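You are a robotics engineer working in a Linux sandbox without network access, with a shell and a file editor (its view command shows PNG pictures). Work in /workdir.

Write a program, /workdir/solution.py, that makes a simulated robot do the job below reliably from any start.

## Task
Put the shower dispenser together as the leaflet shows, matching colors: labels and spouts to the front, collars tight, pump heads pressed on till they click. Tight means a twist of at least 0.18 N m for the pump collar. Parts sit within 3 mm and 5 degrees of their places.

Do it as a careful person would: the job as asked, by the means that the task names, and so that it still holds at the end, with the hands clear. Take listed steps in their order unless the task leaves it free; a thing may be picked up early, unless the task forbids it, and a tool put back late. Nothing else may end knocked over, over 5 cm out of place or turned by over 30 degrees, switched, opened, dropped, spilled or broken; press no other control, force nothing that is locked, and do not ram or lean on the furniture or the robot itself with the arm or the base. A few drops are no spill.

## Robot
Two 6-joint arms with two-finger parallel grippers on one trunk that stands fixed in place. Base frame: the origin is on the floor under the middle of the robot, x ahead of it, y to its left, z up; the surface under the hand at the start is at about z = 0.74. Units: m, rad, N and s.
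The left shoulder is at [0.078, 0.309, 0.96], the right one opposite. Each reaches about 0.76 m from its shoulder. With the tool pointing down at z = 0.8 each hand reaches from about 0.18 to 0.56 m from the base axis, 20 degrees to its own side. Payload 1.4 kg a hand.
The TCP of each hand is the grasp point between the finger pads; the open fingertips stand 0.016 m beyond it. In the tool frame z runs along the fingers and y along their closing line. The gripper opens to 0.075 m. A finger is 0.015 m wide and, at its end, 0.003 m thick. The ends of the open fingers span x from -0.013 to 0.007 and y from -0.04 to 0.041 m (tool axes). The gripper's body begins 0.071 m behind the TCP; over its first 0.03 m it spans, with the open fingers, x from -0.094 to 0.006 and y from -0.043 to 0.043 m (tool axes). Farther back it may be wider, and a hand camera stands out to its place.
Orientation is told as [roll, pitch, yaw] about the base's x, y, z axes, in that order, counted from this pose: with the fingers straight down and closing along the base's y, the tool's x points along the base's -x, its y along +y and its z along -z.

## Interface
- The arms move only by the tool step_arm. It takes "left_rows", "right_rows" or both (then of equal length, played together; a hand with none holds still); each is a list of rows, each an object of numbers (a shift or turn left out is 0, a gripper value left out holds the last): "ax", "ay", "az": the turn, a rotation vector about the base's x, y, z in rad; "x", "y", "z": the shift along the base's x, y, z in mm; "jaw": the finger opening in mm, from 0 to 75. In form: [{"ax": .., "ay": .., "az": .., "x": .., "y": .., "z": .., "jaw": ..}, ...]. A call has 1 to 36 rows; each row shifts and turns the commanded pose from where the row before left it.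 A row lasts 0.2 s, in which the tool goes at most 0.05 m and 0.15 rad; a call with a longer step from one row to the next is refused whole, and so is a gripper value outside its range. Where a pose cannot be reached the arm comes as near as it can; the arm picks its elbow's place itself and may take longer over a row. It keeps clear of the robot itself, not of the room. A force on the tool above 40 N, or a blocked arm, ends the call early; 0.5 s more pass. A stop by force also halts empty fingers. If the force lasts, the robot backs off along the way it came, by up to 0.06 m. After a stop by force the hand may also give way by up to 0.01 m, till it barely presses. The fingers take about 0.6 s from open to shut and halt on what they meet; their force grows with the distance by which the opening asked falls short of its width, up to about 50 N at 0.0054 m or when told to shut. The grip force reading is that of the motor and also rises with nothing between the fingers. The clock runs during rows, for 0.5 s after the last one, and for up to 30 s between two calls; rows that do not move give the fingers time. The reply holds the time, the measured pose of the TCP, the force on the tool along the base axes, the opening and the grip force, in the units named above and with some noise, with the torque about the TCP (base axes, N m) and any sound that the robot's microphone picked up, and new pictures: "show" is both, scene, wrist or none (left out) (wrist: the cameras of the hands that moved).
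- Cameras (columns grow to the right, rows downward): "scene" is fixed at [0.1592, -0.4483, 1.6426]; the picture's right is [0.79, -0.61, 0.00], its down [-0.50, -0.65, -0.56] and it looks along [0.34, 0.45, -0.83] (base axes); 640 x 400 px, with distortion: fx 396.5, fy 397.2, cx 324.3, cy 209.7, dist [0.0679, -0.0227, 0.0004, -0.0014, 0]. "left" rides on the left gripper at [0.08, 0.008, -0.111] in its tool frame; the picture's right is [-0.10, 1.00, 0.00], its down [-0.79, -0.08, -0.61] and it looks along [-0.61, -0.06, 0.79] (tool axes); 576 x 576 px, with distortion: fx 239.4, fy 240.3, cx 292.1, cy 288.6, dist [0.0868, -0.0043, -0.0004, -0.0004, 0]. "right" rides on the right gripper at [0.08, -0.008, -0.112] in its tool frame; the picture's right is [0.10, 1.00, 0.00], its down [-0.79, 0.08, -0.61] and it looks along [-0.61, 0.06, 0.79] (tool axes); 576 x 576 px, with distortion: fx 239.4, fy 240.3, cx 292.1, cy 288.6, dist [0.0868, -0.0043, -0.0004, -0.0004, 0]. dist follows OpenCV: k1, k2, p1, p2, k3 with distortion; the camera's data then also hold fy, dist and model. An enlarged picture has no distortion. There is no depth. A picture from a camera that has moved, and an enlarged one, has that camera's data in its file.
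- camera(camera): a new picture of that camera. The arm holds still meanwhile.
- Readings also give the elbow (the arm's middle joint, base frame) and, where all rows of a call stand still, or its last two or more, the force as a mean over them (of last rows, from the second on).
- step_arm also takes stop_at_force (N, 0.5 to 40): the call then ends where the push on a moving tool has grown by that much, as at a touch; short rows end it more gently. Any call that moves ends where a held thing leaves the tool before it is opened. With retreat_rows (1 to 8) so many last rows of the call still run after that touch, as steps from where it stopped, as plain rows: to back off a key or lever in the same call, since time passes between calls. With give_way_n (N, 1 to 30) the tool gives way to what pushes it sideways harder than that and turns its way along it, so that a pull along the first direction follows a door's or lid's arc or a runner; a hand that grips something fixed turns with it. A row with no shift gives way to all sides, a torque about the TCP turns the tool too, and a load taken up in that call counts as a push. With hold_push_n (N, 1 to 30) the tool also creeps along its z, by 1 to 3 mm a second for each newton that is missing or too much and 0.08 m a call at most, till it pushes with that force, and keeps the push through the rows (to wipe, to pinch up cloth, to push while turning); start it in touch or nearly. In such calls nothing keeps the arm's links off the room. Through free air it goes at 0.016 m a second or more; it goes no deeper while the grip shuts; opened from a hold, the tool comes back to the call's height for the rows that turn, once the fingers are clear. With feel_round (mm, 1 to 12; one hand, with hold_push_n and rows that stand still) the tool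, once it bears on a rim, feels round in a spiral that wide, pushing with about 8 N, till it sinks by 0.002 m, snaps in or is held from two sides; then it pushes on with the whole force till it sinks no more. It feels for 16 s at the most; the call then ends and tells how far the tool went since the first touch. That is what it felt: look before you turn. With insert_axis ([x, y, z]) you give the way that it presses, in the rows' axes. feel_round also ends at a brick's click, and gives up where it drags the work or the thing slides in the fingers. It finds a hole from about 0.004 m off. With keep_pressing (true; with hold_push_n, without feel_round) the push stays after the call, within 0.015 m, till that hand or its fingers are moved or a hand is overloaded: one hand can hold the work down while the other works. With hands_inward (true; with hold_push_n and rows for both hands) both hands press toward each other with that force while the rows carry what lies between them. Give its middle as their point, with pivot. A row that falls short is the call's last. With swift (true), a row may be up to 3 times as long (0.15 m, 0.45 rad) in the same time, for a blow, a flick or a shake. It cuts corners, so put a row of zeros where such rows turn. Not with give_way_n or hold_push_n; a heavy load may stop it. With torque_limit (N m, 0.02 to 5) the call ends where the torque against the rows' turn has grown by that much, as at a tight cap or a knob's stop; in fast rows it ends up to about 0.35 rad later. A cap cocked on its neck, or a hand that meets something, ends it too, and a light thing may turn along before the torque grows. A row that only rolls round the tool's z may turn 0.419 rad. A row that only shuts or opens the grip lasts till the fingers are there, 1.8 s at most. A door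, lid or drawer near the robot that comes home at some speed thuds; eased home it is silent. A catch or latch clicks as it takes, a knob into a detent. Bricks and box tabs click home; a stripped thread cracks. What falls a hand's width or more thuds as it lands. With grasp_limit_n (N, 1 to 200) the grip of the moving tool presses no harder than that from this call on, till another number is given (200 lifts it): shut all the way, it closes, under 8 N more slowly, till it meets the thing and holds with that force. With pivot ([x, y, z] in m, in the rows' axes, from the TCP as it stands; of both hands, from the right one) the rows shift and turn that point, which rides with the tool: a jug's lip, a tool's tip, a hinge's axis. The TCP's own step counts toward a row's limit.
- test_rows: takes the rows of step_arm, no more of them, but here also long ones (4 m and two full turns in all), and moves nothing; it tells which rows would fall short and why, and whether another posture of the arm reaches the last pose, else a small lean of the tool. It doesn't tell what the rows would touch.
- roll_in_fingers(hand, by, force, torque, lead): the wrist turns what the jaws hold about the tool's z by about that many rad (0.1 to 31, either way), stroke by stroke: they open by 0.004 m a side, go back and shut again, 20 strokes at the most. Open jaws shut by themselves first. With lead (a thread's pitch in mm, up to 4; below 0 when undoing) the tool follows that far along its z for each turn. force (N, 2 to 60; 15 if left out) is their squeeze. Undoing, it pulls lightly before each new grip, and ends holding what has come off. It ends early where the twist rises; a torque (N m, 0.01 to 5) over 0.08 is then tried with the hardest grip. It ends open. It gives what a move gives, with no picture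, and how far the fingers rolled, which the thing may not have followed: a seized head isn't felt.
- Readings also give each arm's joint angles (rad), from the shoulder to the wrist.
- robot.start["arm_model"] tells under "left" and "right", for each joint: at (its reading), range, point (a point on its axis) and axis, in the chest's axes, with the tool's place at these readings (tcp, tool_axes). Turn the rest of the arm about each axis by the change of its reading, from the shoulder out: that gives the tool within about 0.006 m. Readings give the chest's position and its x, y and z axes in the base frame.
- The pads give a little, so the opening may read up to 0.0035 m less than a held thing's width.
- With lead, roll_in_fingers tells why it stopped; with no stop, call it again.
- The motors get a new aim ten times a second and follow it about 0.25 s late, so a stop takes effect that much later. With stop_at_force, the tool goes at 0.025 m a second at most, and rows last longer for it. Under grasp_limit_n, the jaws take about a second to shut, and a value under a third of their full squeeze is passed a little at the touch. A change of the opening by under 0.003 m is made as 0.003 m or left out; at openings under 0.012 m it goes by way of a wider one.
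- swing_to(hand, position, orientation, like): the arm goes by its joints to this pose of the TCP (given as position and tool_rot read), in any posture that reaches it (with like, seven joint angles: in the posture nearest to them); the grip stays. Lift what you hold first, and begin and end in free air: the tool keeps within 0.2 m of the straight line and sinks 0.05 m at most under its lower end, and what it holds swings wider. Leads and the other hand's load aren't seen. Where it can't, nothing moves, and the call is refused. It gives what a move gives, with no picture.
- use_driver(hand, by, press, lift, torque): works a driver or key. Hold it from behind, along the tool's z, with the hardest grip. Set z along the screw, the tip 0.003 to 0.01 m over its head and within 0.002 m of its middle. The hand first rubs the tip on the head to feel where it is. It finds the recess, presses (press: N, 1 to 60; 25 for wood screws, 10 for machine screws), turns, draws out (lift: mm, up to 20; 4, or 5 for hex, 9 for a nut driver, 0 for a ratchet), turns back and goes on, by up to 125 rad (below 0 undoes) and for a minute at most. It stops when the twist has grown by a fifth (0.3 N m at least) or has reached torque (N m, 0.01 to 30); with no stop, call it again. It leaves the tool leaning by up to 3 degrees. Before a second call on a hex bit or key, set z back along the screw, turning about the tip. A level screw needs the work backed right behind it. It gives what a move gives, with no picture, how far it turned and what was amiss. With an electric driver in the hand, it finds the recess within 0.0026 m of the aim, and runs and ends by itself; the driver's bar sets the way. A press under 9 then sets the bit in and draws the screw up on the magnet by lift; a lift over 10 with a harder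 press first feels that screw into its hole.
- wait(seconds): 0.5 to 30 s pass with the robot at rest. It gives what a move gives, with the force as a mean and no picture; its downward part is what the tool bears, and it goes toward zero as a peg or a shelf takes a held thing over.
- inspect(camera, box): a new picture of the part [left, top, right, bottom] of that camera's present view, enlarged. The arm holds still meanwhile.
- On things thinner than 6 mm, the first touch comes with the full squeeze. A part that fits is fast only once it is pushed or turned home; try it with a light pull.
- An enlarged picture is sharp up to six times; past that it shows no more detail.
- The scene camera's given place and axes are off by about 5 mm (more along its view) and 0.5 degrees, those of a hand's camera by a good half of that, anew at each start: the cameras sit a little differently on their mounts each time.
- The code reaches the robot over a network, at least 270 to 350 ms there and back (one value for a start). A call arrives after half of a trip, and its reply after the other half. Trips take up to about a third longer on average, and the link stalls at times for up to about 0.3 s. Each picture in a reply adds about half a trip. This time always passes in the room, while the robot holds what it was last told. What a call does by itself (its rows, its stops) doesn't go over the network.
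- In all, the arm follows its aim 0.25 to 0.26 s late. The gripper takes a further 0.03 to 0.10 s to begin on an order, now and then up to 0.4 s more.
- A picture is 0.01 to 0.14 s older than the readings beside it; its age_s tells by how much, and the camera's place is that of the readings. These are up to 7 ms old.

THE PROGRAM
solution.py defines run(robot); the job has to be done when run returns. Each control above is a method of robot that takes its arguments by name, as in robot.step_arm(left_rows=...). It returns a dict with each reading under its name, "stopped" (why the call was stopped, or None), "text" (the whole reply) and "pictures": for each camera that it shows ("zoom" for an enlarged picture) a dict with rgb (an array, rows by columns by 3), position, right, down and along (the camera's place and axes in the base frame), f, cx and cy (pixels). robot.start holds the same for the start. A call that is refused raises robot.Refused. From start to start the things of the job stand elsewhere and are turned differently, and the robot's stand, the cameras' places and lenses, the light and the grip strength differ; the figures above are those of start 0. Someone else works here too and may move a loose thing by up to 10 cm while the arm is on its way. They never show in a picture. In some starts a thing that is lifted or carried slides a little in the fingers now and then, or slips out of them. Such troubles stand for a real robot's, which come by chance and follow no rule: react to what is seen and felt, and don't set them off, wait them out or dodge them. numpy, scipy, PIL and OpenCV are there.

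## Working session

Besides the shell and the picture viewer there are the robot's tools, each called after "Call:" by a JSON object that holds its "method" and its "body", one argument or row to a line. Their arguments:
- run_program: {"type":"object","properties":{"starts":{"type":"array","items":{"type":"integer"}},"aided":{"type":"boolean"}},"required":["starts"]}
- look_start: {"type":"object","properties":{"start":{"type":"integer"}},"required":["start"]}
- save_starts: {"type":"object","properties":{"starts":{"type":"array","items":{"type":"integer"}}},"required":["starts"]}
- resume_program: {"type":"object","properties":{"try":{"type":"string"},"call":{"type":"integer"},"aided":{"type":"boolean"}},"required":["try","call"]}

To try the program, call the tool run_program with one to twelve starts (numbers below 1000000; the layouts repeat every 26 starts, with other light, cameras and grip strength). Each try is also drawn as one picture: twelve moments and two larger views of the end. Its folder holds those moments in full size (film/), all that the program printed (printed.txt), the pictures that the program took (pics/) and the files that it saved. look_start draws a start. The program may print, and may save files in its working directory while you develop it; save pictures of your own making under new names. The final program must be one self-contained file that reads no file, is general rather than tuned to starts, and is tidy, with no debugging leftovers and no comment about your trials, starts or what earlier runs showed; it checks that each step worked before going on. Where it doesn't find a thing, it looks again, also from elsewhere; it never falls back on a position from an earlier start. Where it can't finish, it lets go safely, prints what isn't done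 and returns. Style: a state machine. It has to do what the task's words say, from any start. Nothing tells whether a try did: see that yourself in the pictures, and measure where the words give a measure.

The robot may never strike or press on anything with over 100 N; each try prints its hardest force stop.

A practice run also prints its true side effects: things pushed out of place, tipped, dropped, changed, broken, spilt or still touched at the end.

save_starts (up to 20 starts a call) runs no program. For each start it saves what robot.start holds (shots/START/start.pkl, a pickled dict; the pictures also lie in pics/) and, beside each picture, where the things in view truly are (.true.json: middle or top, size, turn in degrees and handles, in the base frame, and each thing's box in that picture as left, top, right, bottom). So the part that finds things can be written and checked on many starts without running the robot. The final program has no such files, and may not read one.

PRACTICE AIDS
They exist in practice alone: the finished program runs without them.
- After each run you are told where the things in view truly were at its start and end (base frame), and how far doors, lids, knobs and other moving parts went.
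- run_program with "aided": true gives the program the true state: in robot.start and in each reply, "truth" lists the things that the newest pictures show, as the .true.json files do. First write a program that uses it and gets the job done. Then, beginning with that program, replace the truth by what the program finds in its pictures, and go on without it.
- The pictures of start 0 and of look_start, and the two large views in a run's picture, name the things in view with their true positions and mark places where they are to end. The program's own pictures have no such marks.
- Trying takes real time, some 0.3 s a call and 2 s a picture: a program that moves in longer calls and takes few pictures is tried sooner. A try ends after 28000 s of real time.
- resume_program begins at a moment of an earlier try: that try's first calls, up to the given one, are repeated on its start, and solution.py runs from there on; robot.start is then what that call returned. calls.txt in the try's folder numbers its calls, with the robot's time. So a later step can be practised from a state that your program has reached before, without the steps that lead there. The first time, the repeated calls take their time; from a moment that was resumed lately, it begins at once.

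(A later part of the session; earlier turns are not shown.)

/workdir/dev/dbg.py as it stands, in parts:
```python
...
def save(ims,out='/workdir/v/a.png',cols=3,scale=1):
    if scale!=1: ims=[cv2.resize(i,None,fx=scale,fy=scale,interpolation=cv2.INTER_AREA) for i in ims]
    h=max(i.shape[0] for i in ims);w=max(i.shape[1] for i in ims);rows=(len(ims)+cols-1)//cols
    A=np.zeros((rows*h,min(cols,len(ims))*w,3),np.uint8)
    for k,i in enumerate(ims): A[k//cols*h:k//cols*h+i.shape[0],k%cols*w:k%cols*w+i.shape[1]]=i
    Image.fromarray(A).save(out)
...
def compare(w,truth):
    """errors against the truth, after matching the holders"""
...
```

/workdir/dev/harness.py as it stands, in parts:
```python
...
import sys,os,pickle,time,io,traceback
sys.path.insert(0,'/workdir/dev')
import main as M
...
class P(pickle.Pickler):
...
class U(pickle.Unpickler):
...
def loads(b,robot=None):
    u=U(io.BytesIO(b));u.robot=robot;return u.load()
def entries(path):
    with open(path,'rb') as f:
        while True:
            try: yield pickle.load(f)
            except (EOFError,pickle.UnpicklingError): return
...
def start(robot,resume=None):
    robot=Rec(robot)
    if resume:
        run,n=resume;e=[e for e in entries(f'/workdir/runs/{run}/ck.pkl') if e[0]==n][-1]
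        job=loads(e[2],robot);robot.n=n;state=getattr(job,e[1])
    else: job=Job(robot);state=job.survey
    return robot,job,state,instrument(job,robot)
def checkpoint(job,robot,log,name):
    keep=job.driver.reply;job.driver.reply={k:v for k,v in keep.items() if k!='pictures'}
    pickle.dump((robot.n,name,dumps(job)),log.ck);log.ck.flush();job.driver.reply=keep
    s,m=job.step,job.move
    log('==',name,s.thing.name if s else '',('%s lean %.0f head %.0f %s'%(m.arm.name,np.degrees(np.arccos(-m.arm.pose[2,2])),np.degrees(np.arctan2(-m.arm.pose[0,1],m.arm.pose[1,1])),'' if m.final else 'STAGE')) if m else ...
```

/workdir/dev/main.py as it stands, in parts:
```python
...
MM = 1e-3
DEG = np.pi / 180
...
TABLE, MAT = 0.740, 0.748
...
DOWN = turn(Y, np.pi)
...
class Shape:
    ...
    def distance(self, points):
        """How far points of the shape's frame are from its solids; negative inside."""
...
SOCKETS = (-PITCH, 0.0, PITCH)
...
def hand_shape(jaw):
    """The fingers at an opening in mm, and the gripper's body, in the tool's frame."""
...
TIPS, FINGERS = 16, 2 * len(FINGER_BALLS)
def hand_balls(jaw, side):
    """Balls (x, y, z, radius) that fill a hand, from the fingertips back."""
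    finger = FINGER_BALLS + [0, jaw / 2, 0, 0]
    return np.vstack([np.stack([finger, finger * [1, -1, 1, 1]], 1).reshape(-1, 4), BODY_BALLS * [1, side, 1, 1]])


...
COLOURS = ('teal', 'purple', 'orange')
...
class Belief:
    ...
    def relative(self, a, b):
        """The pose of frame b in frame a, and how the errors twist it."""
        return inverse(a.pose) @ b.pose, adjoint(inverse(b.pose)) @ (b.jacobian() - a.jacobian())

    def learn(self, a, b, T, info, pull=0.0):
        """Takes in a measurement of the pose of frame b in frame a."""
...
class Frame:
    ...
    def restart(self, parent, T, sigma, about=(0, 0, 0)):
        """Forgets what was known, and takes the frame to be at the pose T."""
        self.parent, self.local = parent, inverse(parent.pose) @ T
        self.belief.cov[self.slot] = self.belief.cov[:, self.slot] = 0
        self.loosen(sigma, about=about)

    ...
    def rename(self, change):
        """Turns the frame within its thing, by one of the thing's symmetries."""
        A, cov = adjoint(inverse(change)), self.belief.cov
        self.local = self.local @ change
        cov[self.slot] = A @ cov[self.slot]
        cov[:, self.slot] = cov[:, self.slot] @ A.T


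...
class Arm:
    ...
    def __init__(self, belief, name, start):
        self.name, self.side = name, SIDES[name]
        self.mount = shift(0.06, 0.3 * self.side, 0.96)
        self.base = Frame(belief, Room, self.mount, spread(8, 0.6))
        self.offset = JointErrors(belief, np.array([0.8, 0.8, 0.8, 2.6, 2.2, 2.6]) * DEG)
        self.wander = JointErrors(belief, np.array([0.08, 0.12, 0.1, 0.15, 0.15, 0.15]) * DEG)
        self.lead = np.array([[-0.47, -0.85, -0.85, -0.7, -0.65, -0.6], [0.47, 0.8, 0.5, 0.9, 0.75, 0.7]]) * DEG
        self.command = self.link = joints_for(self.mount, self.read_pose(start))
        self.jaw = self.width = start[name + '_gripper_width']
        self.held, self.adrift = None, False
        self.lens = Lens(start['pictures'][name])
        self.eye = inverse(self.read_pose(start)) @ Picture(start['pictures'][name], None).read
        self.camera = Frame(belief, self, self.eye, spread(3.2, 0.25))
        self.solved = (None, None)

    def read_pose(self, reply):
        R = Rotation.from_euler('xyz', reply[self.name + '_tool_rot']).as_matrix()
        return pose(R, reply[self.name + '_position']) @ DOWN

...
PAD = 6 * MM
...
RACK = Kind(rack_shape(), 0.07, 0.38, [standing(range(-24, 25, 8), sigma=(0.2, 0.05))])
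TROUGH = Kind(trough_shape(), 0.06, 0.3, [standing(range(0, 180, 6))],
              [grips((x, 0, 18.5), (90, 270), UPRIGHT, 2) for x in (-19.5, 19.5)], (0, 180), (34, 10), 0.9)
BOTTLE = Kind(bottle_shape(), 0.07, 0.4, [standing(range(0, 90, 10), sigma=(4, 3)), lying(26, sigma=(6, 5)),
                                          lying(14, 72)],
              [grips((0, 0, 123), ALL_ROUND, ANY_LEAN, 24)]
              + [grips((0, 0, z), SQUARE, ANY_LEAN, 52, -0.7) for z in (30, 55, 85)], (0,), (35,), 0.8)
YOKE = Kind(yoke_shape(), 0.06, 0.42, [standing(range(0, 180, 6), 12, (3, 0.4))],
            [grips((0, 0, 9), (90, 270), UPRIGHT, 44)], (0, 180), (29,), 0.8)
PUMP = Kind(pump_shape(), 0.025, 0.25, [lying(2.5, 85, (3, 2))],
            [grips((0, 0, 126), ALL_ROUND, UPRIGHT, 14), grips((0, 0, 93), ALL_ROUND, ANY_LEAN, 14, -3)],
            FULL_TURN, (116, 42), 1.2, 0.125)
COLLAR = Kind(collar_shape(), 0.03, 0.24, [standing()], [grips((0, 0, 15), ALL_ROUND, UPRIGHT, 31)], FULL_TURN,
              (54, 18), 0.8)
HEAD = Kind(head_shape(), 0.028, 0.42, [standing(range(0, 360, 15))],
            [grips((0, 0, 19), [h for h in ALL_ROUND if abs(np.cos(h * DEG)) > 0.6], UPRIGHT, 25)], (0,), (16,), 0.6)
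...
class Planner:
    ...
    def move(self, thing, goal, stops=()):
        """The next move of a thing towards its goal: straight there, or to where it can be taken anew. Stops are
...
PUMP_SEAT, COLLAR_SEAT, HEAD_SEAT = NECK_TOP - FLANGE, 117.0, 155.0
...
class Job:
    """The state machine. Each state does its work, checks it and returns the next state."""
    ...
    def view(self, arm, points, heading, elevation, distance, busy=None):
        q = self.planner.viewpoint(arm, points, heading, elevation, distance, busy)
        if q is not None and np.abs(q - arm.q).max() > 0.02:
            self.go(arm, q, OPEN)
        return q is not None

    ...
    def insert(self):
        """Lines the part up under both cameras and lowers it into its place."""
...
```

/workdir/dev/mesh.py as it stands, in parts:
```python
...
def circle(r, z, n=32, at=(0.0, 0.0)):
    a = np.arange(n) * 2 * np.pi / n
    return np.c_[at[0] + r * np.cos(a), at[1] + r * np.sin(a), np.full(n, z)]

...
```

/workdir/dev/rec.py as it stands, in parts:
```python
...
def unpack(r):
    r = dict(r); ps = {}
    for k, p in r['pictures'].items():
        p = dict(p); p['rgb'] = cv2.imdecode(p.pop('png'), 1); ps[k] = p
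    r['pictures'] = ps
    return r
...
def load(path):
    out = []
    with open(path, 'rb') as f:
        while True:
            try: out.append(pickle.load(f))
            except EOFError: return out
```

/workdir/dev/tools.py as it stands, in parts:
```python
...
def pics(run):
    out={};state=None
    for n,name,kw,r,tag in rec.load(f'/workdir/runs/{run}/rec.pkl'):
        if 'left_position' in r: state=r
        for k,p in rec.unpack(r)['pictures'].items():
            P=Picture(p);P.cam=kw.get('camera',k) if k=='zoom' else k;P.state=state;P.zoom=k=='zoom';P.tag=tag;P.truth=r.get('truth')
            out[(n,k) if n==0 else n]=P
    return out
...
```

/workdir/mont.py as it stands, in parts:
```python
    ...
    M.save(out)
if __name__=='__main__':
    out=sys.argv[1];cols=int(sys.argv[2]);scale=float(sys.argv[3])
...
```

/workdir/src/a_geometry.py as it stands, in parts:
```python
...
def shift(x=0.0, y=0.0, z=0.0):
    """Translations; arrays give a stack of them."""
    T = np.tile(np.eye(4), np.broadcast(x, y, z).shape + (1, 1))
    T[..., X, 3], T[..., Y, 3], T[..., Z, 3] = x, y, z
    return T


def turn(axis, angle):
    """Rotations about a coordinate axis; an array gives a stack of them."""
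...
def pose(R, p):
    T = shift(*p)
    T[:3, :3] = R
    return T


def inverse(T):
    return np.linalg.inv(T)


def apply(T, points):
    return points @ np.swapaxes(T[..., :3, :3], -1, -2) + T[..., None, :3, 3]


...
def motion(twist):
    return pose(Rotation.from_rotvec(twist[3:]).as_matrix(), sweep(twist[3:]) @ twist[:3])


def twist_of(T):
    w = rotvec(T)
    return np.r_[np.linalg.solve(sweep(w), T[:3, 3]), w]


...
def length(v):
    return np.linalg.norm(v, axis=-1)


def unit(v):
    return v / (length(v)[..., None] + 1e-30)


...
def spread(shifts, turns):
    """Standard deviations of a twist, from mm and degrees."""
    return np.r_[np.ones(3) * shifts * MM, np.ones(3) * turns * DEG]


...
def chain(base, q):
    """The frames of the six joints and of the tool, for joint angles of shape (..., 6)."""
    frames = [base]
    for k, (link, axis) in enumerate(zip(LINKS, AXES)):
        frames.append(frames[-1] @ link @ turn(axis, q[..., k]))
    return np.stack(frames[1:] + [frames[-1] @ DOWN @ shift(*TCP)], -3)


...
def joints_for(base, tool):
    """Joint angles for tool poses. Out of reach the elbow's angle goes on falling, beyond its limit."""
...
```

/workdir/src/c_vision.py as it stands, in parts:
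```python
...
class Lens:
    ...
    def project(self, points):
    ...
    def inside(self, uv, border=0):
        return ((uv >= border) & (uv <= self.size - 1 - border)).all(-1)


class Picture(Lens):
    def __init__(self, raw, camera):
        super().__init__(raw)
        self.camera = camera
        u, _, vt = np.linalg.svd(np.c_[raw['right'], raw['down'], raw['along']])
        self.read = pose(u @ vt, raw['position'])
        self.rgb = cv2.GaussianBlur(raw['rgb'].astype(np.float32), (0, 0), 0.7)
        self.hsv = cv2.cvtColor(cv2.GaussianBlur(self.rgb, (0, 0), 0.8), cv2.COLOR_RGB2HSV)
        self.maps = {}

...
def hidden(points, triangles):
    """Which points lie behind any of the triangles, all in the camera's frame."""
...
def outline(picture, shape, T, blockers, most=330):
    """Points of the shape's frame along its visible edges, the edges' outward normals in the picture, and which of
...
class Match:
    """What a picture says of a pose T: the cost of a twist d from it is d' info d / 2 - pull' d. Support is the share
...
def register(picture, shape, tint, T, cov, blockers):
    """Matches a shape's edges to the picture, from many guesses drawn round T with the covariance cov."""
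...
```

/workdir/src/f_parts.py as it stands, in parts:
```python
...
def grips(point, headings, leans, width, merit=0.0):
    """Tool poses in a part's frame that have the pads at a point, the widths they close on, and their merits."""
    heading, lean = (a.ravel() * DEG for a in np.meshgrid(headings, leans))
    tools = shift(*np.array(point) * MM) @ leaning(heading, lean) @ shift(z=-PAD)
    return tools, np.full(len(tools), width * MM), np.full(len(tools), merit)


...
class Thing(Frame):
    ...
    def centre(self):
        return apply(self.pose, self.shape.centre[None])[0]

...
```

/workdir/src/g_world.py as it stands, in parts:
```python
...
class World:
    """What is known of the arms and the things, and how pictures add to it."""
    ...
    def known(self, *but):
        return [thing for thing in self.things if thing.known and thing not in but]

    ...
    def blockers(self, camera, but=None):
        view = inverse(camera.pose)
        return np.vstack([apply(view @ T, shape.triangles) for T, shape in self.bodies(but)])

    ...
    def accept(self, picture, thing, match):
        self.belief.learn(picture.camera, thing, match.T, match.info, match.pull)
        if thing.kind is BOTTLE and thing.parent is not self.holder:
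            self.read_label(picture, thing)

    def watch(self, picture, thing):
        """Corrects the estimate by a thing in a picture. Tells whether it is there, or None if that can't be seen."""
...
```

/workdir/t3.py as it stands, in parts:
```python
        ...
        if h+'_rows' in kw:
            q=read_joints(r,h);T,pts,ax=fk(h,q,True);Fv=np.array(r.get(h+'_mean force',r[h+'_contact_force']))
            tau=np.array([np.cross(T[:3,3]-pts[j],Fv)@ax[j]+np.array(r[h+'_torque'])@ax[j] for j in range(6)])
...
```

```bash
cd /workdir; cat > dev/mock.py <<'EOF'
"""offline stand-in for the robot: kinematic arms with friction, truth-fed vision"""
import sys;sys.path.insert(0,'/workdir/dev')
from harness import *
import copy
ST=pickle.load(open('/workdir/shots/0/start.pkl','rb'))
class Mock:
    Refused=RuntimeError
    def __init__(s,seed,board=None,lie=None):
        s.r=r=np.random.default_rng(seed);s.t=0.;s.n=0;s.hits={};s.pics=0
        bx,by=board or [(.548,-.02),(.498,-.02),(.448,.13),(.498,.03),(.498,.08),(.448,-.02),(.398,.03),(.398,.13),(.448,.08),(.548,.03)][seed%10]
        B=shift(bx,by,MAT);s.B=B;U=r.uniform;P={}
        P['holder']=B@shift(.045);P['rack']=B@shift(.11,-.26);P['yoke']=B@shift(-.095,-.255,.012)
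        for k in range(3):
            P[f'pump {k+1}']=P['rack']@shift(0,.05-.05*k,.011);P[f'collar {k+1}']=B@shift(.005+U(-.02,.02),-.19-.065*k+U(-.012,.012))
        s.shape={t.name:t.shape for t in World(ST).things};s.kind={t.name:t.kind for t in World(ST).things}
        def put(n,f,gap=.008):
            for _ in range(500):
                T=f();pts=apply(T,s.shape[n].points)
                if all(s.shape[m].distance(apply(inverse(Q),pts)).min()>gap and s.shape[n].distance(apply(inverse(T)@Q,s.shape[m].points)).min()>gap for m,Q in P.items()): break
            P[n]=T
        put('trough',lambda:B@shift(U(-.135,-.06),U(-.04,.06))@turn(Z,r.normal(0,.35)))
        for c,y in zip(COLOURS,(.316,.17,.245)): put(c+' head',lambda:B@shift(U(-.125,-.07),y+U(-.04,.02))@turn(Z,U(0,7)))
        lie=r.random()<.4 if lie is None else lie;lc=COLOURS[r.integers(3)]
        for c in COLOURS:
            if lie and c==lc: put(c+' bottle',lambda:shift(min(bx+U(.16,.21),.715),by+U(.27,.34),TABLE+.026)@turn(Z,U(-.3,.7))@turn(Y,np.pi/2)@turn(Z,r.integers(4)*np.pi/2))
            else: put(c+' bottle',lambda:B@shift(U(-.04,.135),U(.16,.33))@turn(Z,U(0,7)),.02)
        s.P=P;s.on={'pump 1':'rack','pump 2':'rack','pump 3':'rack'};s.A={}
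        w=World(ST)
        for a in w.arms:
            s.A[a.name]=dict(mount=a.mount,base=a.mount@motion(r.normal(0,1,6)*spread(4,.3)),off=r.normal(0,1,6)*np.array([.6,.6,.6,2.2,2,2.2])*DEG,q=a.link.copy(),cmd=chain(a.mount,a.link)[-1],jaw=.075,width=.075,held=None,eye=a.eye,cam=a.eye@motion(r.normal(0,1,6)*spread(2,.2)),side=a.side)
        s.start=dict(ST);s.last={};s.turns={}
    def tool(s,h): a=s.A[h];return chain(a['base'],a['q']+a['off'])[-1]
    def reply(s,stopped=None):
        d=dict(stopped=stopped,text='',time_s=s.t,pictures={})
        for h,a in s.A.items():
            T=chain(a['mount'],a['q'])[-1];d[h+'_position']=T[:3,3];d[h+'_tool_rot']=Rotation.from_matrix((T@inverse(DOWN))[:3,:3]).as_euler('xyz');d[h+'_gripper_width']=a['width'];d[h+'_torque']=[0,0,0];d[h+'_contact_force']=[0,0,0]
        s.last=d;return d
    def hit(s,k,v):
        if v<-.001: s.hits[k]=min(s.hits.get(k,(0,0)),(round(v*1e3),s.n))
    def step_arm(s,**kw):
        s.n+=1;h='left' if 'left_rows' in kw else 'right';a=s.A[h];rows=kw[h+'_rows'];assert 1<=len(rows)<=36
        s.t+=.2*len(rows)+.85
        for row in rows:
            v=np.array([row.get(k,0) for k in 'xyz'])*MM;w=np.array([row.get(k,0) for k in('ax','ay','az')]);assert length(v)<=.05 and length(w)<=.15,(v,w)
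            a['cmd']=pose(Rotation.from_rotvec(w).as_matrix()@a['cmd'][:3,:3],a['cmd'][:3,3]+v);c=joints_for(a['mount'],a['cmd'])
            k=s.r.uniform(.8,1.2,6);a['q']=np.clip(a['q'],c-k*np.array([.3,.75,.45,.7,.55,.5])*DEG,c+k*np.array([.3,.8,.8,.5,.5,.4])*DEG)
            T=s.tool(h)
            if a['held']: s.P[a['held'][0]]=T@a['held'][1]
            if 'jaw' in row: s.set_jaw(h,row['jaw']*MM)
            b=hand_balls(a['width'],a['side']);pts=apply(T,b[:,:3]);s.hit((h,'table'),(pts[:,Z]-b[:,3]-TABLE).min())
            for n,Q in s.P.items():
                if a['held'] and a['held'][0]==n: continue
                d=(s.shape[n].distance(apply(inverse(Q),pts))-b[:,3])
                s.hit((h,n),(d[FINGERS:] if n=='trough' else d[TIPS:]).min())
        return s.reply()
    def set_jaw(s,h,jaw):
        a=s.A[h];T=s.tool(h);pad=apply(T,np.array([[0,0,PAD]]))[0];a['jaw']=jaw
        if a['held']:
            if jaw>a['held'][2]: s.drop(a['held'][0]);a['held']=None;a['width']=jaw
            return
        best=None
        for n,Q in s.P.items():
            k=s.kind[n]
            if k.holds:
                d=length(apply(Q@k.grips,np.array([[0,0,PAD]]))[:,0]-pad);i=np.argmin(d)
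                if d[i]<.008 and jaw<k.widths[i]<a['width'] and (best is None or d[i]<best[0]): best=d[i],n,k.widths[i],apply(inverse(T)@Q@k.grips[i],np.array([[0,0,PAD]]))[0]
        if best:
            _,n,w,p=best;a['held']=(n,shift(y=-p[Y])@inverse(T)@s.P[n],w);a['width']=w-.001;s.on.pop(n,0);s.t+=.4
        else: a['width']=jaw
    def drop(s,n):
        Q=s.P[n];H=s.P['holder'];k=s.kind[n];bottles=[c+' bottle' for c in COLOURS if c+' bottle' in s.on]
        seats={id(TROUGH):[('holder',H@shift(-.03335,0,.008))],id(YOKE):[('holder',H@shift(.0255,0,.1143))],id(BOTTLE):[('holder',H@shift(.0255,y*MM,.008)) for y in SOCKETS]}.get(id(k)) or [(b,s.P[b]@shift(z={id(PUMP):PUMP_SEAT,id(COLLAR):COLLAR_SEAT,id(HEAD):HEAD_SEAT}[id(k)]*MM)) for b in bottles]
        for on,G in seats:
            D=inverse(G)@Q
            if length(D[:2,3])<.006 and D[Z,3]<.03:
                yaw=np.arctan2(D[Y,X],D[X,X]);s.P[n]=G@turn(Z,yaw if k in(PUMP,COLLAR,HEAD) else np.round(yaw/np.pi*2)*np.pi/2);s.on[n]=on;return
        if Q[Z,Z]>.7: s.P[n]=shift(*Q[:2,3],MAT)@turn(Z,np.arctan2(Q[Y,X],Q[X,X]))
        else:
            G=shift(*Q[:2,3],MAT+.026)@turn(Z,np.arctan2(Q[Y,Z],Q[X,Z]))@turn(Y,np.pi/2);D=inverse(G)@Q;s.P[n]=G@turn(Z,np.round(np.arctan2(D[Y,X],D[X,X])/np.pi*2)*np.pi/2)
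    def swing_to(s,hand,position,orientation):
        s.n+=1;s.A[hand]['cmd']=pose(Rotation.from_euler('xyz',orientation).as_matrix(),position)@DOWN;s.t+=1.5;return s.reply()
    def wait(s,seconds): s.n+=1;s.t+=seconds+.35;return s.reply()
    def camera(s,camera,box=None):
        s.n+=1;s.t+=.5;s.pics+=1;a=s.A[camera];C=chain(a['mount'],a['q'])[-1]@a['eye'];raw=dict(ST['pictures'][camera],position=C[:3,3],right=C[:3,0],down=C[:3,1],along=C[:3,2],true=s.tool(camera)@a['cam'],hand=camera)
        if box:
            assert min(box)>=0 and max(box)<=576;k=576/(box[2]-box[0]);raw.update(f=raw['f']*k,fy=raw['f']*k,cx=(raw['cx']-box[0])*k,cy=(raw['cy']-box[1])*k,dist=None)
        return dict(pictures={'zoom' if box else camera:raw})
    inspect=camera
def patch(m):
    def init(p,raw,camera):
        Lens.__init__(p,raw);p.camera=camera;u,_,vt=np.linalg.svd(np.c_[raw['right'],raw['down'],raw['along']]);p.read=pose(u@vt,raw['position']);p.true=raw.get('true');p.hand=raw.get('hand')
    Picture.__init__=init
    def twins(t): return [n for n in m.P if m.kind[n] is t.kind and (t.kind in(PUMP,COLLAR) or n==t.name)]
    def nearest(t,n,view,T):
        yaws={id(BOTTLE):4,id(TROUGH):2,id(YOKE):2,id(RACK):2,id(PUMP):360,id(COLLAR):360}.get(id(t.kind),1);S=view@m.P[n]@turn(Z,np.arange(yaws)*2*np.pi/yaws)
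        return S[np.argmax((S[:,:3,:3]*T[:3,:3]).sum((1,2)))]
    def measure(w,p,t,S,T):
        pts,normal,rim=outline(p,t.shape,S,w.blockers(p.camera,t),most=60)
        if len(pts)<6: return Match(T)
        Pp=apply(S,pts);uv=p.project(Pp);g=np.stack([((p.project(Pp+1e-5*a)-uv)*normal).sum(1) for a in S[:3,:3].T],1)/1e-5;J=np.c_[g,np.cross(pts,g)]
        k=25/len(pts)/(.12+(p.f[0]/np.median(Pp[:,Z])*.2*MM)**2);return Match(S,J.T@J*k,J.T@m.r.normal(0,1,len(pts))*k**.5*.7,.7,len(pts)*4)
    def match(w,p,t):
        m.t+=.15;T,J=w.belief.relative(p.camera,t);view=inverse(p.true);S=min((nearest(t,n,view,T) for n in twins(t)),key=lambda S:length((S-T)[:3,3]))
        d=twist_of(inverse(T)@S);C=J@w.belief.cov@J.T+np.diag(spread(1.5,1)**2);mm=measure(w,p,t,S,T)
        if d@np.linalg.solve(C,d)>45: return Match(T,points=measure(w,p,t,T,T).points,support=.1)
        return mm
    def search(w,p,t,middle,radius):
        m.t+=.5;view=inverse(p.true)
        for n in twins(t):
            S=view@m.P[n];T=p.camera.pose@S;c=apply(T,t.shape.centre[None])
            if t.kind is BOTTLE: k=turn(Z,m.r.integers(4)*np.pi/2);S=S@k;T=T@k
            if length((c[0]-middle)[:2])>radius or c[0,Z]>.86 or any(o.shape.distance(apply(inverse(o.pose),c))[0]<.004 for o in w.known(t)): continue
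            mm=measure(w,p,t,S,S)
            if mm.points<40 or p.inside(p.project(apply(S,t.shape.points))).mean()<.75: continue
            Q=m.P[n]@(k if t.kind is BOTTLE else np.eye(4));G=pose(Q[:3,:3],[*T[:2,3],Q[Z,3]])
            t.restart(Room,G,t.kind.rests[0].sigma,t.shape.centre);t.known,t.label=True,np.zeros(4);w.accept(p,t,mm);return True
        return False
    def mount(w,p,arm): w.belief.learn(arm.camera,arm,inverse(m.A[arm.name]['cam'])@motion(m.r.normal(0,1,6)*spread(.4,.1)),np.diag(spread(.5,.3)**-2))
    def label(w,p,b):
        T=inverse(p.camera.pose)@b.pose;S=inverse(p.true)@m.P[b.name]
        for k in range(4):
            F=T@turn(Z,k*np.pi/2);c=apply(F,np.array([[-.026,0,.07]]))
            if unit(c[0])@F[:3,X]>.2 and p.inside(p.project(c))[0] and not hidden(c,w.blockers(p.camera,b))[0]: b.label[k]+=1 if F[:3,X]@S[:3,X]>.7 else -1
        k=int(np.argmax(b.label));b.rename(turn(Z,k*np.pi/2));b.label=np.roll(b.label,-k)
    World.match,World.search,World.check_mount,World.read_label=match,search,mount,label
    World.read_dots=lambda w,p:np.eye(3)[::-1].copy()
def trial(seed,verbose=False,hook=None,**kw):
    m=Mock(seed,**kw);patch(m);job=Job(m);state=job.survey;t0=time.process_time();seq=[];troubles=[]
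    while state and m.t<2500:
        if verbose: print(m.n,'%.0f'%m.t,state.__name__,job.step.thing.name if job.step else '',end=' | ')
        if state.__name__=='release': seq.append(job.step.thing.name.split()[-1 if job.step.thing.tint in COLOURS else 0][:2]+job.move.arm.name[0].upper()+'%.0f'%np.degrees(np.arccos(-job.move.arm.pose[2,2]))+('' if job.move.final else '*'))
        if hook: hook(m,job,state)
        try: state=state()
        except Trouble as t:
            troubles.append(f'{state.__name__}: {t}')
            if not hasattr(job,'recover'): break
            job.trouble=t;state=job.recover
    ok=sum(n in m.on and m.on[n]!='rack' for n in m.P);lab=all((inverse(m.P['holder'])@m.P[c+' bottle'])[0,0]>.9 for c in COLOURS)
    print(seed,m.B[:2,3],'placed',ok,'' if lab else 'LABEL','t=%.0f cpu=%.0f pics=%d'%(m.t,time.process_time()-t0,m.pics),' '.join(seq),m.hits or '',troubles or '')
    return m,job
if __name__=='__main__':
    for s in range(int(sys.argv[1]),int(sys.argv[2])): trial(s,len(sys.argv)>3)
EOF
export OMP_NUM_THREADS=1 OPENBLAS_NUM_THREADS=1; time python3 dev/mock.py 0 4 2>&1 | tail -20
```

```text
0 [ 0.55 -0.02] placed 3 LABEL t=159 cpu=16 pics=41 trR30 boL15* boR38 boL82  ['choose: no grip reaches the teal bottle']
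1 [ 0.5  -0.02] placed 1 LABEL t=83 cpu=2 pics=26 trR12  ['insert: out of the reach of the left arm']
2 [0.45 0.13] placed 14  t=463 cpu=12 pics=134 trL0 boL22 boL15 boL15 yoL24 puL54 puR53 puR42 coL18 coL35 coR36 heL24 heL12 heL18  
3 [0.5  0.03] placed 14  t=547 cpu=26 pics=151 trL12 boL37 boL30 boL30* boL30 yoL54 puR60 puR48 puR42 coL42 coR42 coR36 heL0* heR36 heL36 heL1* heL30  
real	0m56.530s
user	0m53.946s
sys	0m2.293s
```

Call:
{"method": "run_program", "body": {
  "starts": [36],
  "aided": true
}}

```text
start 36: the program ran to its end; ended at 93 s after 68 calls; force stops 0; side effects: sd bottle orange is still touched; picture: runs/012_start36/film.png
truly, at the start (base frame, m): square shampoo bottle middle [0.451, 0.162, 0.812], turned -85.0 degrees; dip tube pump middle [0.558, -0.23, 0.831], turned -90.0 degrees; square conditioner bottle middle [0.533, 0.304, 0.812], turned 44.0 degrees; dip tube pump middle [0.558, -0.28, 0.831], turned -90.0 degrees; square body wash bottle middle [0.549, 0.138, 0.812], turned 59.0 degrees; dip tube pump middle [0.558, -0.33, 0.831], turned -90.0 degrees; bamboo neck yoke middle [0.353, -0.275, 0.763], turned -90.0 degrees; long drip trough middle [0.368, -0.009, 0.755], turned -94.0 degrees; pump collar middle [0.453, -0.21, 0.757], turned -90.0 degrees; teal pump head middle [0.372, 0.308, 0.759], turned 135.0 degrees; pump collar middle [0.453, -0.275, 0.757], turned -90.0 degrees; purple pump head middle [0.332, 0.151, 0.759], turned -110.0 degrees; pump collar middle [0.453, -0.34, 0.757], turned -90.0 degrees; orange pump head middle [0.331, 0.225, 0.759], turned -90.0 degrees
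truly, at the end (base frame, m): square shampoo bottle middle [0.451, 0.162, 0.812], turned -85.0 degrees; dip tube pump middle [0.558, -0.23, 0.831], turned -90.0 degrees; square conditioner bottle middle [0.533, 0.304, 0.812], turned 44.0 degrees; dip tube pump middle [0.558, -0.28, 0.831], turned -90.0 degrees; square body wash bottle middle [0.516, -0.082, 0.859], turned -90.0 degrees; dip tube pump middle [0.558, -0.33, 0.831], turned -90.0 degrees; bamboo neck yoke middle [0.353, -0.275, 0.763], turned -90.0 degrees; long drip trough middle [0.458, -0.02, 0.763], turned -90.0 degrees; pump collar middle [0.453, -0.21, 0.757], turned -90.0 degrees; teal pump head middle [0.372, 0.308, 0.759], turned 135.0 degrees; pump collar middle [0.453, -0.275, 0.757], turned -90.0 degrees; purple pump head middle [0.332, 0.151, 0.759], turned -110.0 degrees; pump collar middle [0.453, -0.34, 0.757], turned -90.0 degrees; orange pump head middle [0.331, 0.225, 0.759], turned -90.0 degrees; bamboo dispenser holder middle [0.493, -0.02, 0.766], turned -90.0 degrees; dispenser board middle [0.448, -0.02, 0.803], turned -90.0 degrees
trough [ 0.6   3.8  17.24]; TROUBLE 68 the orange bottle or its place is not as expected
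```

```bash
cd /workdir; cat > ov.py <<'EOF'
"""python3 ov.py RUN n1 n2 ... : pictures of these calls with the matched outlines (green = prior, red = match)"""
from dev.dbg import *
from harness import entries
run=sys.argv[1];args=sys.argv[2:];opt={a[0]:float(a[2:]) for a in args if '=' in a};ns=[int(a) for a in args if '=' not in a]
W=World(pickle.load(open('shots/0/start.pkl','rb')));S={t.name:t.shape for t in W.things}
ov={}
for e in entries(f'runs/{run}/ov.pkl'): ov.setdefault(e[0],[]).append(e)
ims={}
for n,name,kw,r,tag in entries(f'runs/{run}/rec.pkl'):
    if n in ns and r['pictures']:
        p=Picture(list(rec.unpack(r)['pictures'].values())[0],None);im=np.uint8(255*(p.rgb/255)**.8).copy();txt=f'{n} {kw.get("camera","")[:1]}'
        for _,name,T,sup,poses,hands in ov.get(n,[]):
            bl=np.vstack([apply(P,S[k].triangles) for k,P in poses.items() if k!=name]+[apply(P,hand_shape(round(w/MM)).triangles) for P,w in hands])
            for TT,col in ([(poses[name],(0,255,0))] if opt.get('p') else [])+[(T,(255,0,0) if 'orange' not in name else (0,60,255))]:
                X_,_,_=outline(p,S[name],TT,bl,most=130)
                for q in p.project(apply(TT,X_)): cv2.circle(im,(int(q[0]*16),int(q[1]*16)),14,col,-1,cv2.LINE_AA,4)
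            txt+=' %s%.2f'%(name.split()[-1][:2] if name[-1].isalpha() else name[:2],sup)
        cv2.putText(im,txt,(4,22),0,.7,(0,0,0),4);cv2.putText(im,txt,(4,22),0,.7,(255,255,0),2);ims[n]=im
save([ims[n] for n in ns if n in ims],cols=int(opt.get('c',3)),scale=opt.get('s',.75))
EOF
cut -c1-70 runs/012_start36/log.txt | awk '{printf "%s%s", $0, ($3=="see"||$3=="search")?";":"\n"}' | sed 's/  */ /g'
```

```text
0 0 == survey cpu 0
4 0 search holder True [ 0.48 -0.02 0.77];5 0 see holder 0.68/430 d=0.3 0.1deg;5 0 search trough True [ 0.36 -0.01 0.76];7 0 see holder 0.71/436 d=3.5 0.1deg;7 0 see trough 0.50/374 d=1.0 0.3deg;7 0 search teal bottle True [0.44 0.16 0.81];7 0 search purple bottle True [0.52 0.3 0.81];7 0 search orange bottle False ;7 0 search teal head True [0.36 0.31 0.76];7 0 search purple head True [0.32 0.15 0.76];7 0 search orange head True [0.32 0.23 0.76];9 0 see teal bottle 0.51/358 d=6.9 0.7deg;9 0 see purple bottle 0.61/307 d=3.0 1.2deg;9 0 see teal head 0.00/0 d=0.0 0.0deg;9 0 see orange head 0.00/0 d=0.0 0.0deg;9 0 search orange bottle True [0.53 0.15 0.81];11 0 see teal bottle 0.55/161 d=1.4 0.2deg;11 0 see purple bottle 0.65/313 d=0.7 0.3deg;11 0 see orange bottle 0.62/237 d=0.2 0.3deg;11 0 see teal head 0.00/0 d=0.0 0.0deg;11 0 see orange head 0.00/0 d=0.0 0.0deg;13 0 see teal bottle 0.63/420 d=0.3 0.1deg;13 0 see purple bottle 0.60/292 d=0.7 0.4deg;13 0 see orange bottle 0.60/302 d=0.4 0.3deg;13 0 see teal head 0.00/0 d=0.0 0.0deg;13 0 see orange head 0.00/0 d=0.0 0.0deg;15 0 see holder 0.72/392 d=22.4 1.4deg;15 0 see teal bottle 0.57/137 d=1.4 0.4deg;15 0 see orange bottle 0.72/86 d=0.7 0.3deg;15 0 see trough 0.63/414 d=1.3 0.4deg;15 0 see purple head 0.63/104 d=2.0 0.9deg;15 0 see orange head 0.00/0 d=0.0 0.0deg;17 0 search rack True [ 0.55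 -0.27 0.81];17 0 search yoke True [ 0.34 -0.27 0.76];17 0 search collar 1 True [ 0.44 -0.2 0.76];17 0 search collar 2 True [ 0.44 -0.27 0.76];17 0 search collar 3 True [ 0.44 -0.33 0.76];17 0 == choose cpu 7
17 0 == approach trough right lean 22 head 10 cpu 7
19 0 see trough 0.57/562 d=4.6 0.6deg;19 0 == grasp trough right lean 1 head 88 cpu 7
21 0 see trough 0.56/412 d=1.5 0.4deg;21 0 settle 0 calls left 0.9 [-0.73 -0.55 1.17]
24 0 see trough 0.61/352 d=0.8 0.4deg;24 0 == carry trough right lean 0 head 87 cpu 7
25 38 == insert trough right lean 1 head 91 cpu 7
26 38 see holder 0.73/327 d=1.4 0.3deg;26 38 see trough 0.48/514 d=0.2 0.3deg;27 38 see holder 0.63/184 d=1.4 0.3deg;27 38 see trough 0.42/160 d=0.3 0.4deg;28 40 settle 1 calls left 1.0 [0.71 0.64 0.44]
29 40 see holder 0.71/316 d=0.9 0.2deg;29 40 see trough 0.46/511 d=0.1 0.1deg;30 40 see holder 0.63/180 d=0.3 0.0deg;30 40 see trough 0.39/145 d=0.1 0.0deg;34 46 settle 4 calls left 7.3 [ 4.92 2.92 14.62]
35 46 see holder 0.56/446 d=1.4 0.2deg;35 46 see trough 0.44/486 d=0.0 0.1deg;36 46 see holder 0.63/187 d=0.3 0.0deg;36 46 see trough 0.34/142 d=0.7 0.3deg;40 52 settle 4 calls left 6.6 [ 3.63 3.2 13.27]
41 52 see holder 0.57/357 d=2.0 0.4deg;41 52 see trough 0.40/431 d=0.0 0.1deg;42 52 see holder 0.59/183 d=0.3 0.0deg;42 52 see trough 0.28/142 d=0.5 0.2deg;46 58 settle 4 calls left 7.6 [ 5.76 1.8 15.26]
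47 58 see holder 0.61/341 d=0.7 0.1deg;47 58 see trough 0.43/471 d=0.0 0.1deg;48 58 see holder 0.60/187 d=0.2 0.0deg;48 58 see trough 0.38/143 d=0.7 0.3deg;52 64 settle 4 calls left 6.9 [ 1.91 5.01 13.86]
53 66 == release trough right lean 1 head 91 cpu 9
55 68 == verify trough right lean 2 head 91 cpu 9
56 68 see holder 0.58/371 d=2.9 0.2deg;56 68 see trough 0.55/549 d=6.4 0.6deg;57 68 see holder 0.64/176 d=0.6 0.1deg;57 68 see trough 0.30/251 d=1.0 1.1deg;57 68 == choose trough right lean 3 head 91 cpu 9
57 68 == approach orange bottle left lean 21 head 20 cpu 9
60 68 see orange bottle 0.73/473 d=2.0 0.4deg;60 68 == grasp orange bottle left lean 38 head -129 cpu 9
62 68 see orange bottle 0.70/500 d=0.3 0.1deg;62 68 settle 0 calls left 1.2 [-1.1 -0.44 2.32]
65 68 see orange bottle 0.68/450 d=1.4 0.4deg;65 68 == carry orange bottle left lean 37 head -130 cpu 10
66 92 == insert orange bottle left lean 37 head 81 cpu 10
67 92 see holder 0.31/161 d=5.7 0.5deg;67 92 see orange bottle 0.64/423 d=0.1 0.1deg;68 92 see holder 0.55/323 d=2.5 0.3deg;68 92 see orange bottle 0.21/400 d=3.0 0.4deg;68 92 TROUBLE the orange bottle or its place is not as expected
```

```bash
cd /workdir; python3 ov.py 012_start36 29 30 35 36 57 62 65 67 68 s=.8; python3 - <<'EOF'
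import sys;sys.path.insert(0,'/workdir/dev')
from harness import *
for n,name,kw,r,tag in entries('/workdir/runs/012_start36/rec.pkl'):
    if name=='step_arm' and n>17:
        h='left' if 'left_rows' in kw else 'right';print(n,h[0],len(kw[h+'_rows']),r['time_s'],r['stopped'],np.array(r[h+'_contact_force']),r[h+'_gripper_width'],r[h+'_grasp_force'],end=' | ')
EOF
```

```text
18 r 12 30.2 None [-2.9 -3.3  1.1] 0.0263 0.0 | 20 r 3 32.4 None [-1.9 -2.8  0.2] 0.0202 0.1 | 22 r 1 34.2 None [-1.8 -2.5  2.2] 0.002 51.0 | 23 r 3 35.6 None [ 1.7  0.7 -1.8] 0.002 51.1 | 25 r 4 37.9 None [-5.3 -4.8  0.2] 0.002 51.2 | 28 r 1 40.0 None [2.3 0.2 0.1] 0.002 50.8 | 31 r 2 42.4 None [2.1 3.5 8.8] 0.0022 51.2 | 32 r 2 43.5 None [ 2.4  3.6 11. ] 0.0022 50.8 | 33 r 2 44.8 None [-6.5 -6.2  6.7] 0.0022 50.9 | 34 r 2 46.0 None [-4.4 -4.3  4.6] 0.0022 50.5 | 37 r 2 48.3 None [-5.8 -4.8  4. ] 0.0022 51.0 | 38 r 2 49.5 None [-6.6 -2.6  9. ] 0.0022 50.2 | 39 r 2 50.8 None [1.3 3.6 8.7] 0.0022 50.7 | 40 r 2 52.0 None [ 1.2  4.8 11.8] 0.0022 51.2 | 43 r 2 54.3 None [-7.1 -4.7  3.9] 0.0022 50.7 | 44 r 2 55.7 None [-6.5 -7.1  6. ] 0.0022 51.2 | 45 r 2 56.9 None [0.4 0.5 9.5] 0.0022 51.1 | 46 r 2 58.1 None [2.1 3.2 9.1] 0.0022 51.7 | 49 r 2 60.5 None [-5.4 -5.1  4.6] 0.0022 51.1 | 50 r 2 61.7 None [ 1.6  2.8 10.7] 0.0022 51.1 | 51 r 2 62.9 None [-1.9 -1.4  7.4] 0.0022 50.7 | 52 r 2 64.2 None [-3.8 -2.8 10.1] 0.0022 51.2 | 53 r 5 66.0 None [-0.9 -0.4 10.9] 0.0022 51.1 | 54 r 1 67.2 None [-3.2 -1.5  5.7] 0.0123 0.0 | 55 r 2 68.4 None [ 0.4  0.  -1.8] 0.0123 0.0 | 58 r 10 72.7 None [4.1 0.  0.7] 0.075 0.1 | 59 l 22 77.9 None [-1.   1.1  1.7] 0.0479 0.0 | 61 l 4 80.1 None [ 0.6 -0.9  1.7] 0.042 0.1 | 63 l 1 81.9 None [ 1.1 -1.1  3.3] 0.0227 50.2 | 64 l 3 83.3 None [-1.4 -0.2 -2.5] 0.0227 50.1 | 66 l 36 92.2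 None [-9.   3.8 -1.6] 0.0227 50.2 | 
```

View /workdir/v/a.png

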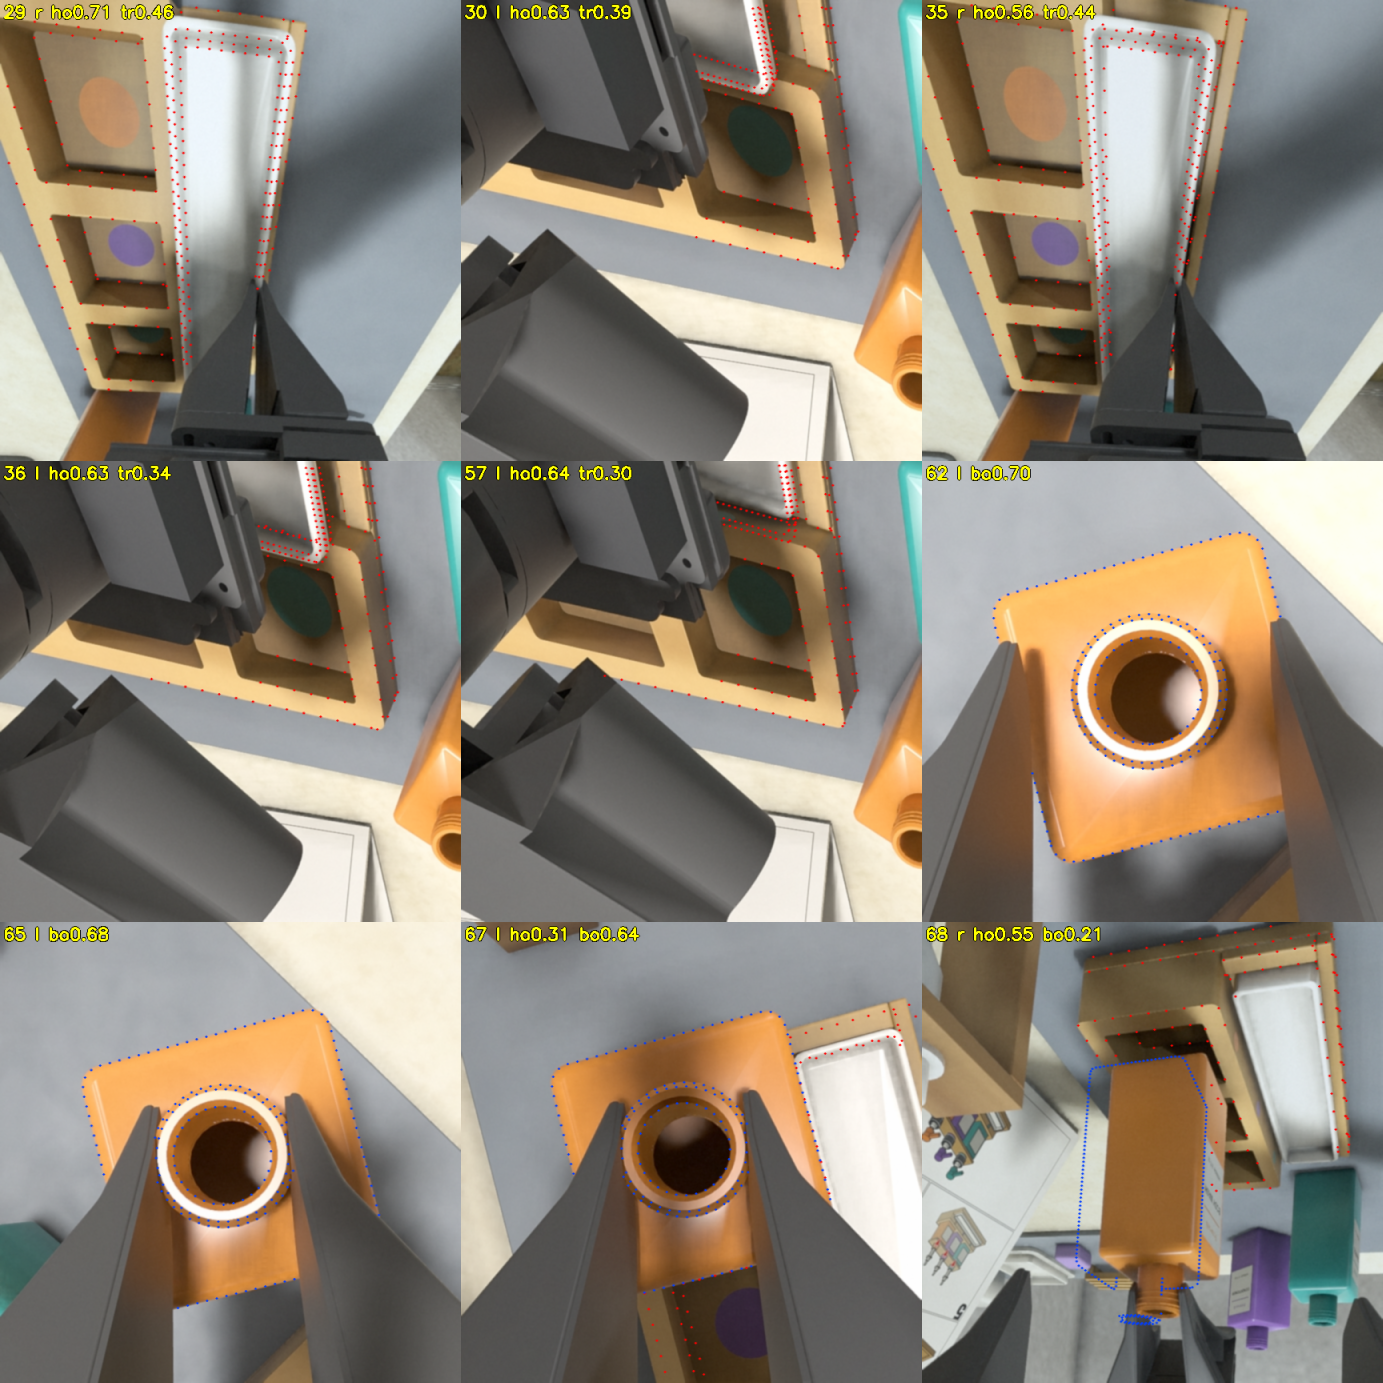

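```bash
cd /workdir; cat > t.py <<'EOF'
from dev.dbg import *
from harness import *
run='runs/012_start36/'
R={e[0]:e for e in entries(run+'rec.pkl')}
CK=list(entries(run+'ck.pkl'))
for n,name,b in CK:
    job=loads(b);w=job.world
    if name in('insert','carry','approach'):
        print(n,name)
        for a in w.arms: print('  ',a.name,'q',np.degrees(a.link).round(0),'off',np.degrees(a.offset.value),'sd',np.degrees(np.sqrt(np.diag(w.belief.cov)[a.offset.slot])),'base',twist_of(inverse(a.mount)@a.base.local)*[1e3,1e3,1e3,57,57,57])
job=loads(CK[-1][2]);w=job.world;L,Rr=w.arms;b=job.step.thing
p=Picture(rec.unpack(R[68][3])['pictures']['zoom'],Rr.camera);w.watch(p,w.holder)
T,J=w.belief.relative(p.camera,b);C=J@w.belief.cov@J.T;print('sd',np.sqrt(np.diag(C))*[1e3,1e3,1e3,57,57,57])
m=register(p,b.shape,b.tint,T,C+np.diag(spread(6,2)**2),w.blockers(p.camera,b));print(m.support,twist_of(inverse(T)@m.T)*[1e3,1e3,1e3,57,57,57])
print(fmt(compare(w,[t for e in (R[66],R[67],R[68]) for t in e[3]['truth']])))
EOF
python3 t.py
```

```text
17 approach
   left q [-13.  24.  57.  77.  10.  31.] off [ 0.5   0.02  0.05  3.58  0.5  -0.19] sd [0.64 0.36 0.62 0.6  0.3  0.29] base [-4.06 -1.57  0.01  0.06 -0.11  0.28]
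   right q [-2. -9. 95. 72.  5. 11.] off [ 0.23  0.43  0.13  1.46  0.01 -0.83] sd [0.66 0.66 0.73 0.9  0.36 0.94] base [-5.09  4.89  1.11 -0.14 -0.9   0.13]
24 carry
   left q [-13.  24.  56.  77.  10.  31.] off [ 0.53  0.01  0.04  3.6   0.51 -0.19] sd [0.63 0.36 0.62 0.6  0.3  0.29] base [-3.41 -0.62  0.11  0.07 -0.1   0.3 ]
   right q [50. 45. 78. 56.  1. 38.] off [ 0.23  0.99  0.12  0.85 -0.02 -0.78] sd [0.62 0.41 0.52 0.58 0.29 0.72] base [-6.62  2.96  3.2  -0.13 -0.85  0.13]
25 insert
   left q [-13.  24.  56.  77.  10.  31.] off [ 0.53  0.01  0.04  3.6   0.51 -0.19] sd [0.63 0.36 0.62 0.6  0.3  0.29] base [-3.41 -0.62  0.11  0.07 -0.1   0.3 ]
   right q [41. 60. 50. 69.  1. 51.] off [ 0.23  0.99  0.12  0.85 -0.02 -0.78] sd [0.62 0.41 0.52 0.58 0.29 0.72] base [-6.62  2.96  3.2  -0.13 -0.85  0.13]
57 approach
   left q [-13.  25.  56.  77.  10.  31.] off [ 0.38  0.01  0.01  3.65  0.48 -0.2 ] sd [0.61 0.34 0.62 0.6  0.3  0.29] base [-3.26  0.35 -0.06  0.08 -0.07  0.22]
   right q [41. 64. 48. 70.  0. 51.] off [ 0.4   1.32 -0.09  0.61 -0.19 -1.02] sd [0.59 0.34 0.47 0.44 0.23 0.46] base [-8.29  1.14  3.41 -0.03 -0.78  0.23]
65 carry
   left q [-34.  47.  65.  60.  36. -97.] off [ 0.32  0.28  0.01  3.51  0.66 -0.07] sd [0.6  0.3  0.5  0.46 0.21 0.28] base [-3.63  0.96 -0.01 -0.04 -0.28  0.18]
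   right q [-7. 13. 97. 55. 43. 71.] off [ 0.42  1.32 -0.11  0.61 -0.19 -0.99] sd [0.59 0.34 0.47 0.44 0.23 0.46] base [-7.8   1.34  3.39 -0.03 -0.77  0.23]
66 insert
   left q [-28.  66.  29.  67. -35. 112.] off [ 0.32  0.28  0.01  3.51  0.66 -0.07] sd [0.6  0.3  0.5  0.46 0.21 0.28] base [-3.63  0.96 -0.01 -0.04 -0.28  0.18]
   right q [-7. 13. 97. 55. 43. 71.] off [ 0.42  1.32 -0.11  0.61 -0.19 -0.99] sd [0.59 0.34 0.47 0.44 0.23 0.46] base [-7.8   1.34  3.39 -0.03 -0.77  0.23]
sd [2.01 1.66 1.73 0.41 0.47 0.48]
0.44642348950571 [-6.69  7.41 -6.22 -0.56  0.2   1.32]
holder 0.0 0.0 -0.0 0.0 0.0 | teal bottle 0.9 -0.0 0.5 0.2 0.2 | purple bottle 1.3 0.1 0.6 -0.0 0.6 | orange bottle 6.8 -6.0 5.8 -0.2 -0.6 | yoke -2.0 -1.7 0.1 -0.1 0.2 | trough 2.1 3.7 17.7 0.1 1.3 | pump 1 -2.3 -2.0 -0.1 0.0 0.0 | pump 2 -2.3 -2.0 -0.1 0.0 0.0 | pump 3 -2.2 -2.0 -0.1 0.0 0.0 | collar 1 -2.4 -2.1 0.3 0.0 0.2 | collar 2 -2.5 -2.0 0.4 0.0 0.2 | collar 3 -2.5 -2.0 0.4 0.0 0.2 | teal head 0.5 -0.0 0.4 0.2 0.1 | purple head 0.9 -0.8 1.0 -0.0 0.2 | orange head 1.5 -0.2 0.4 0.2 0.1
```

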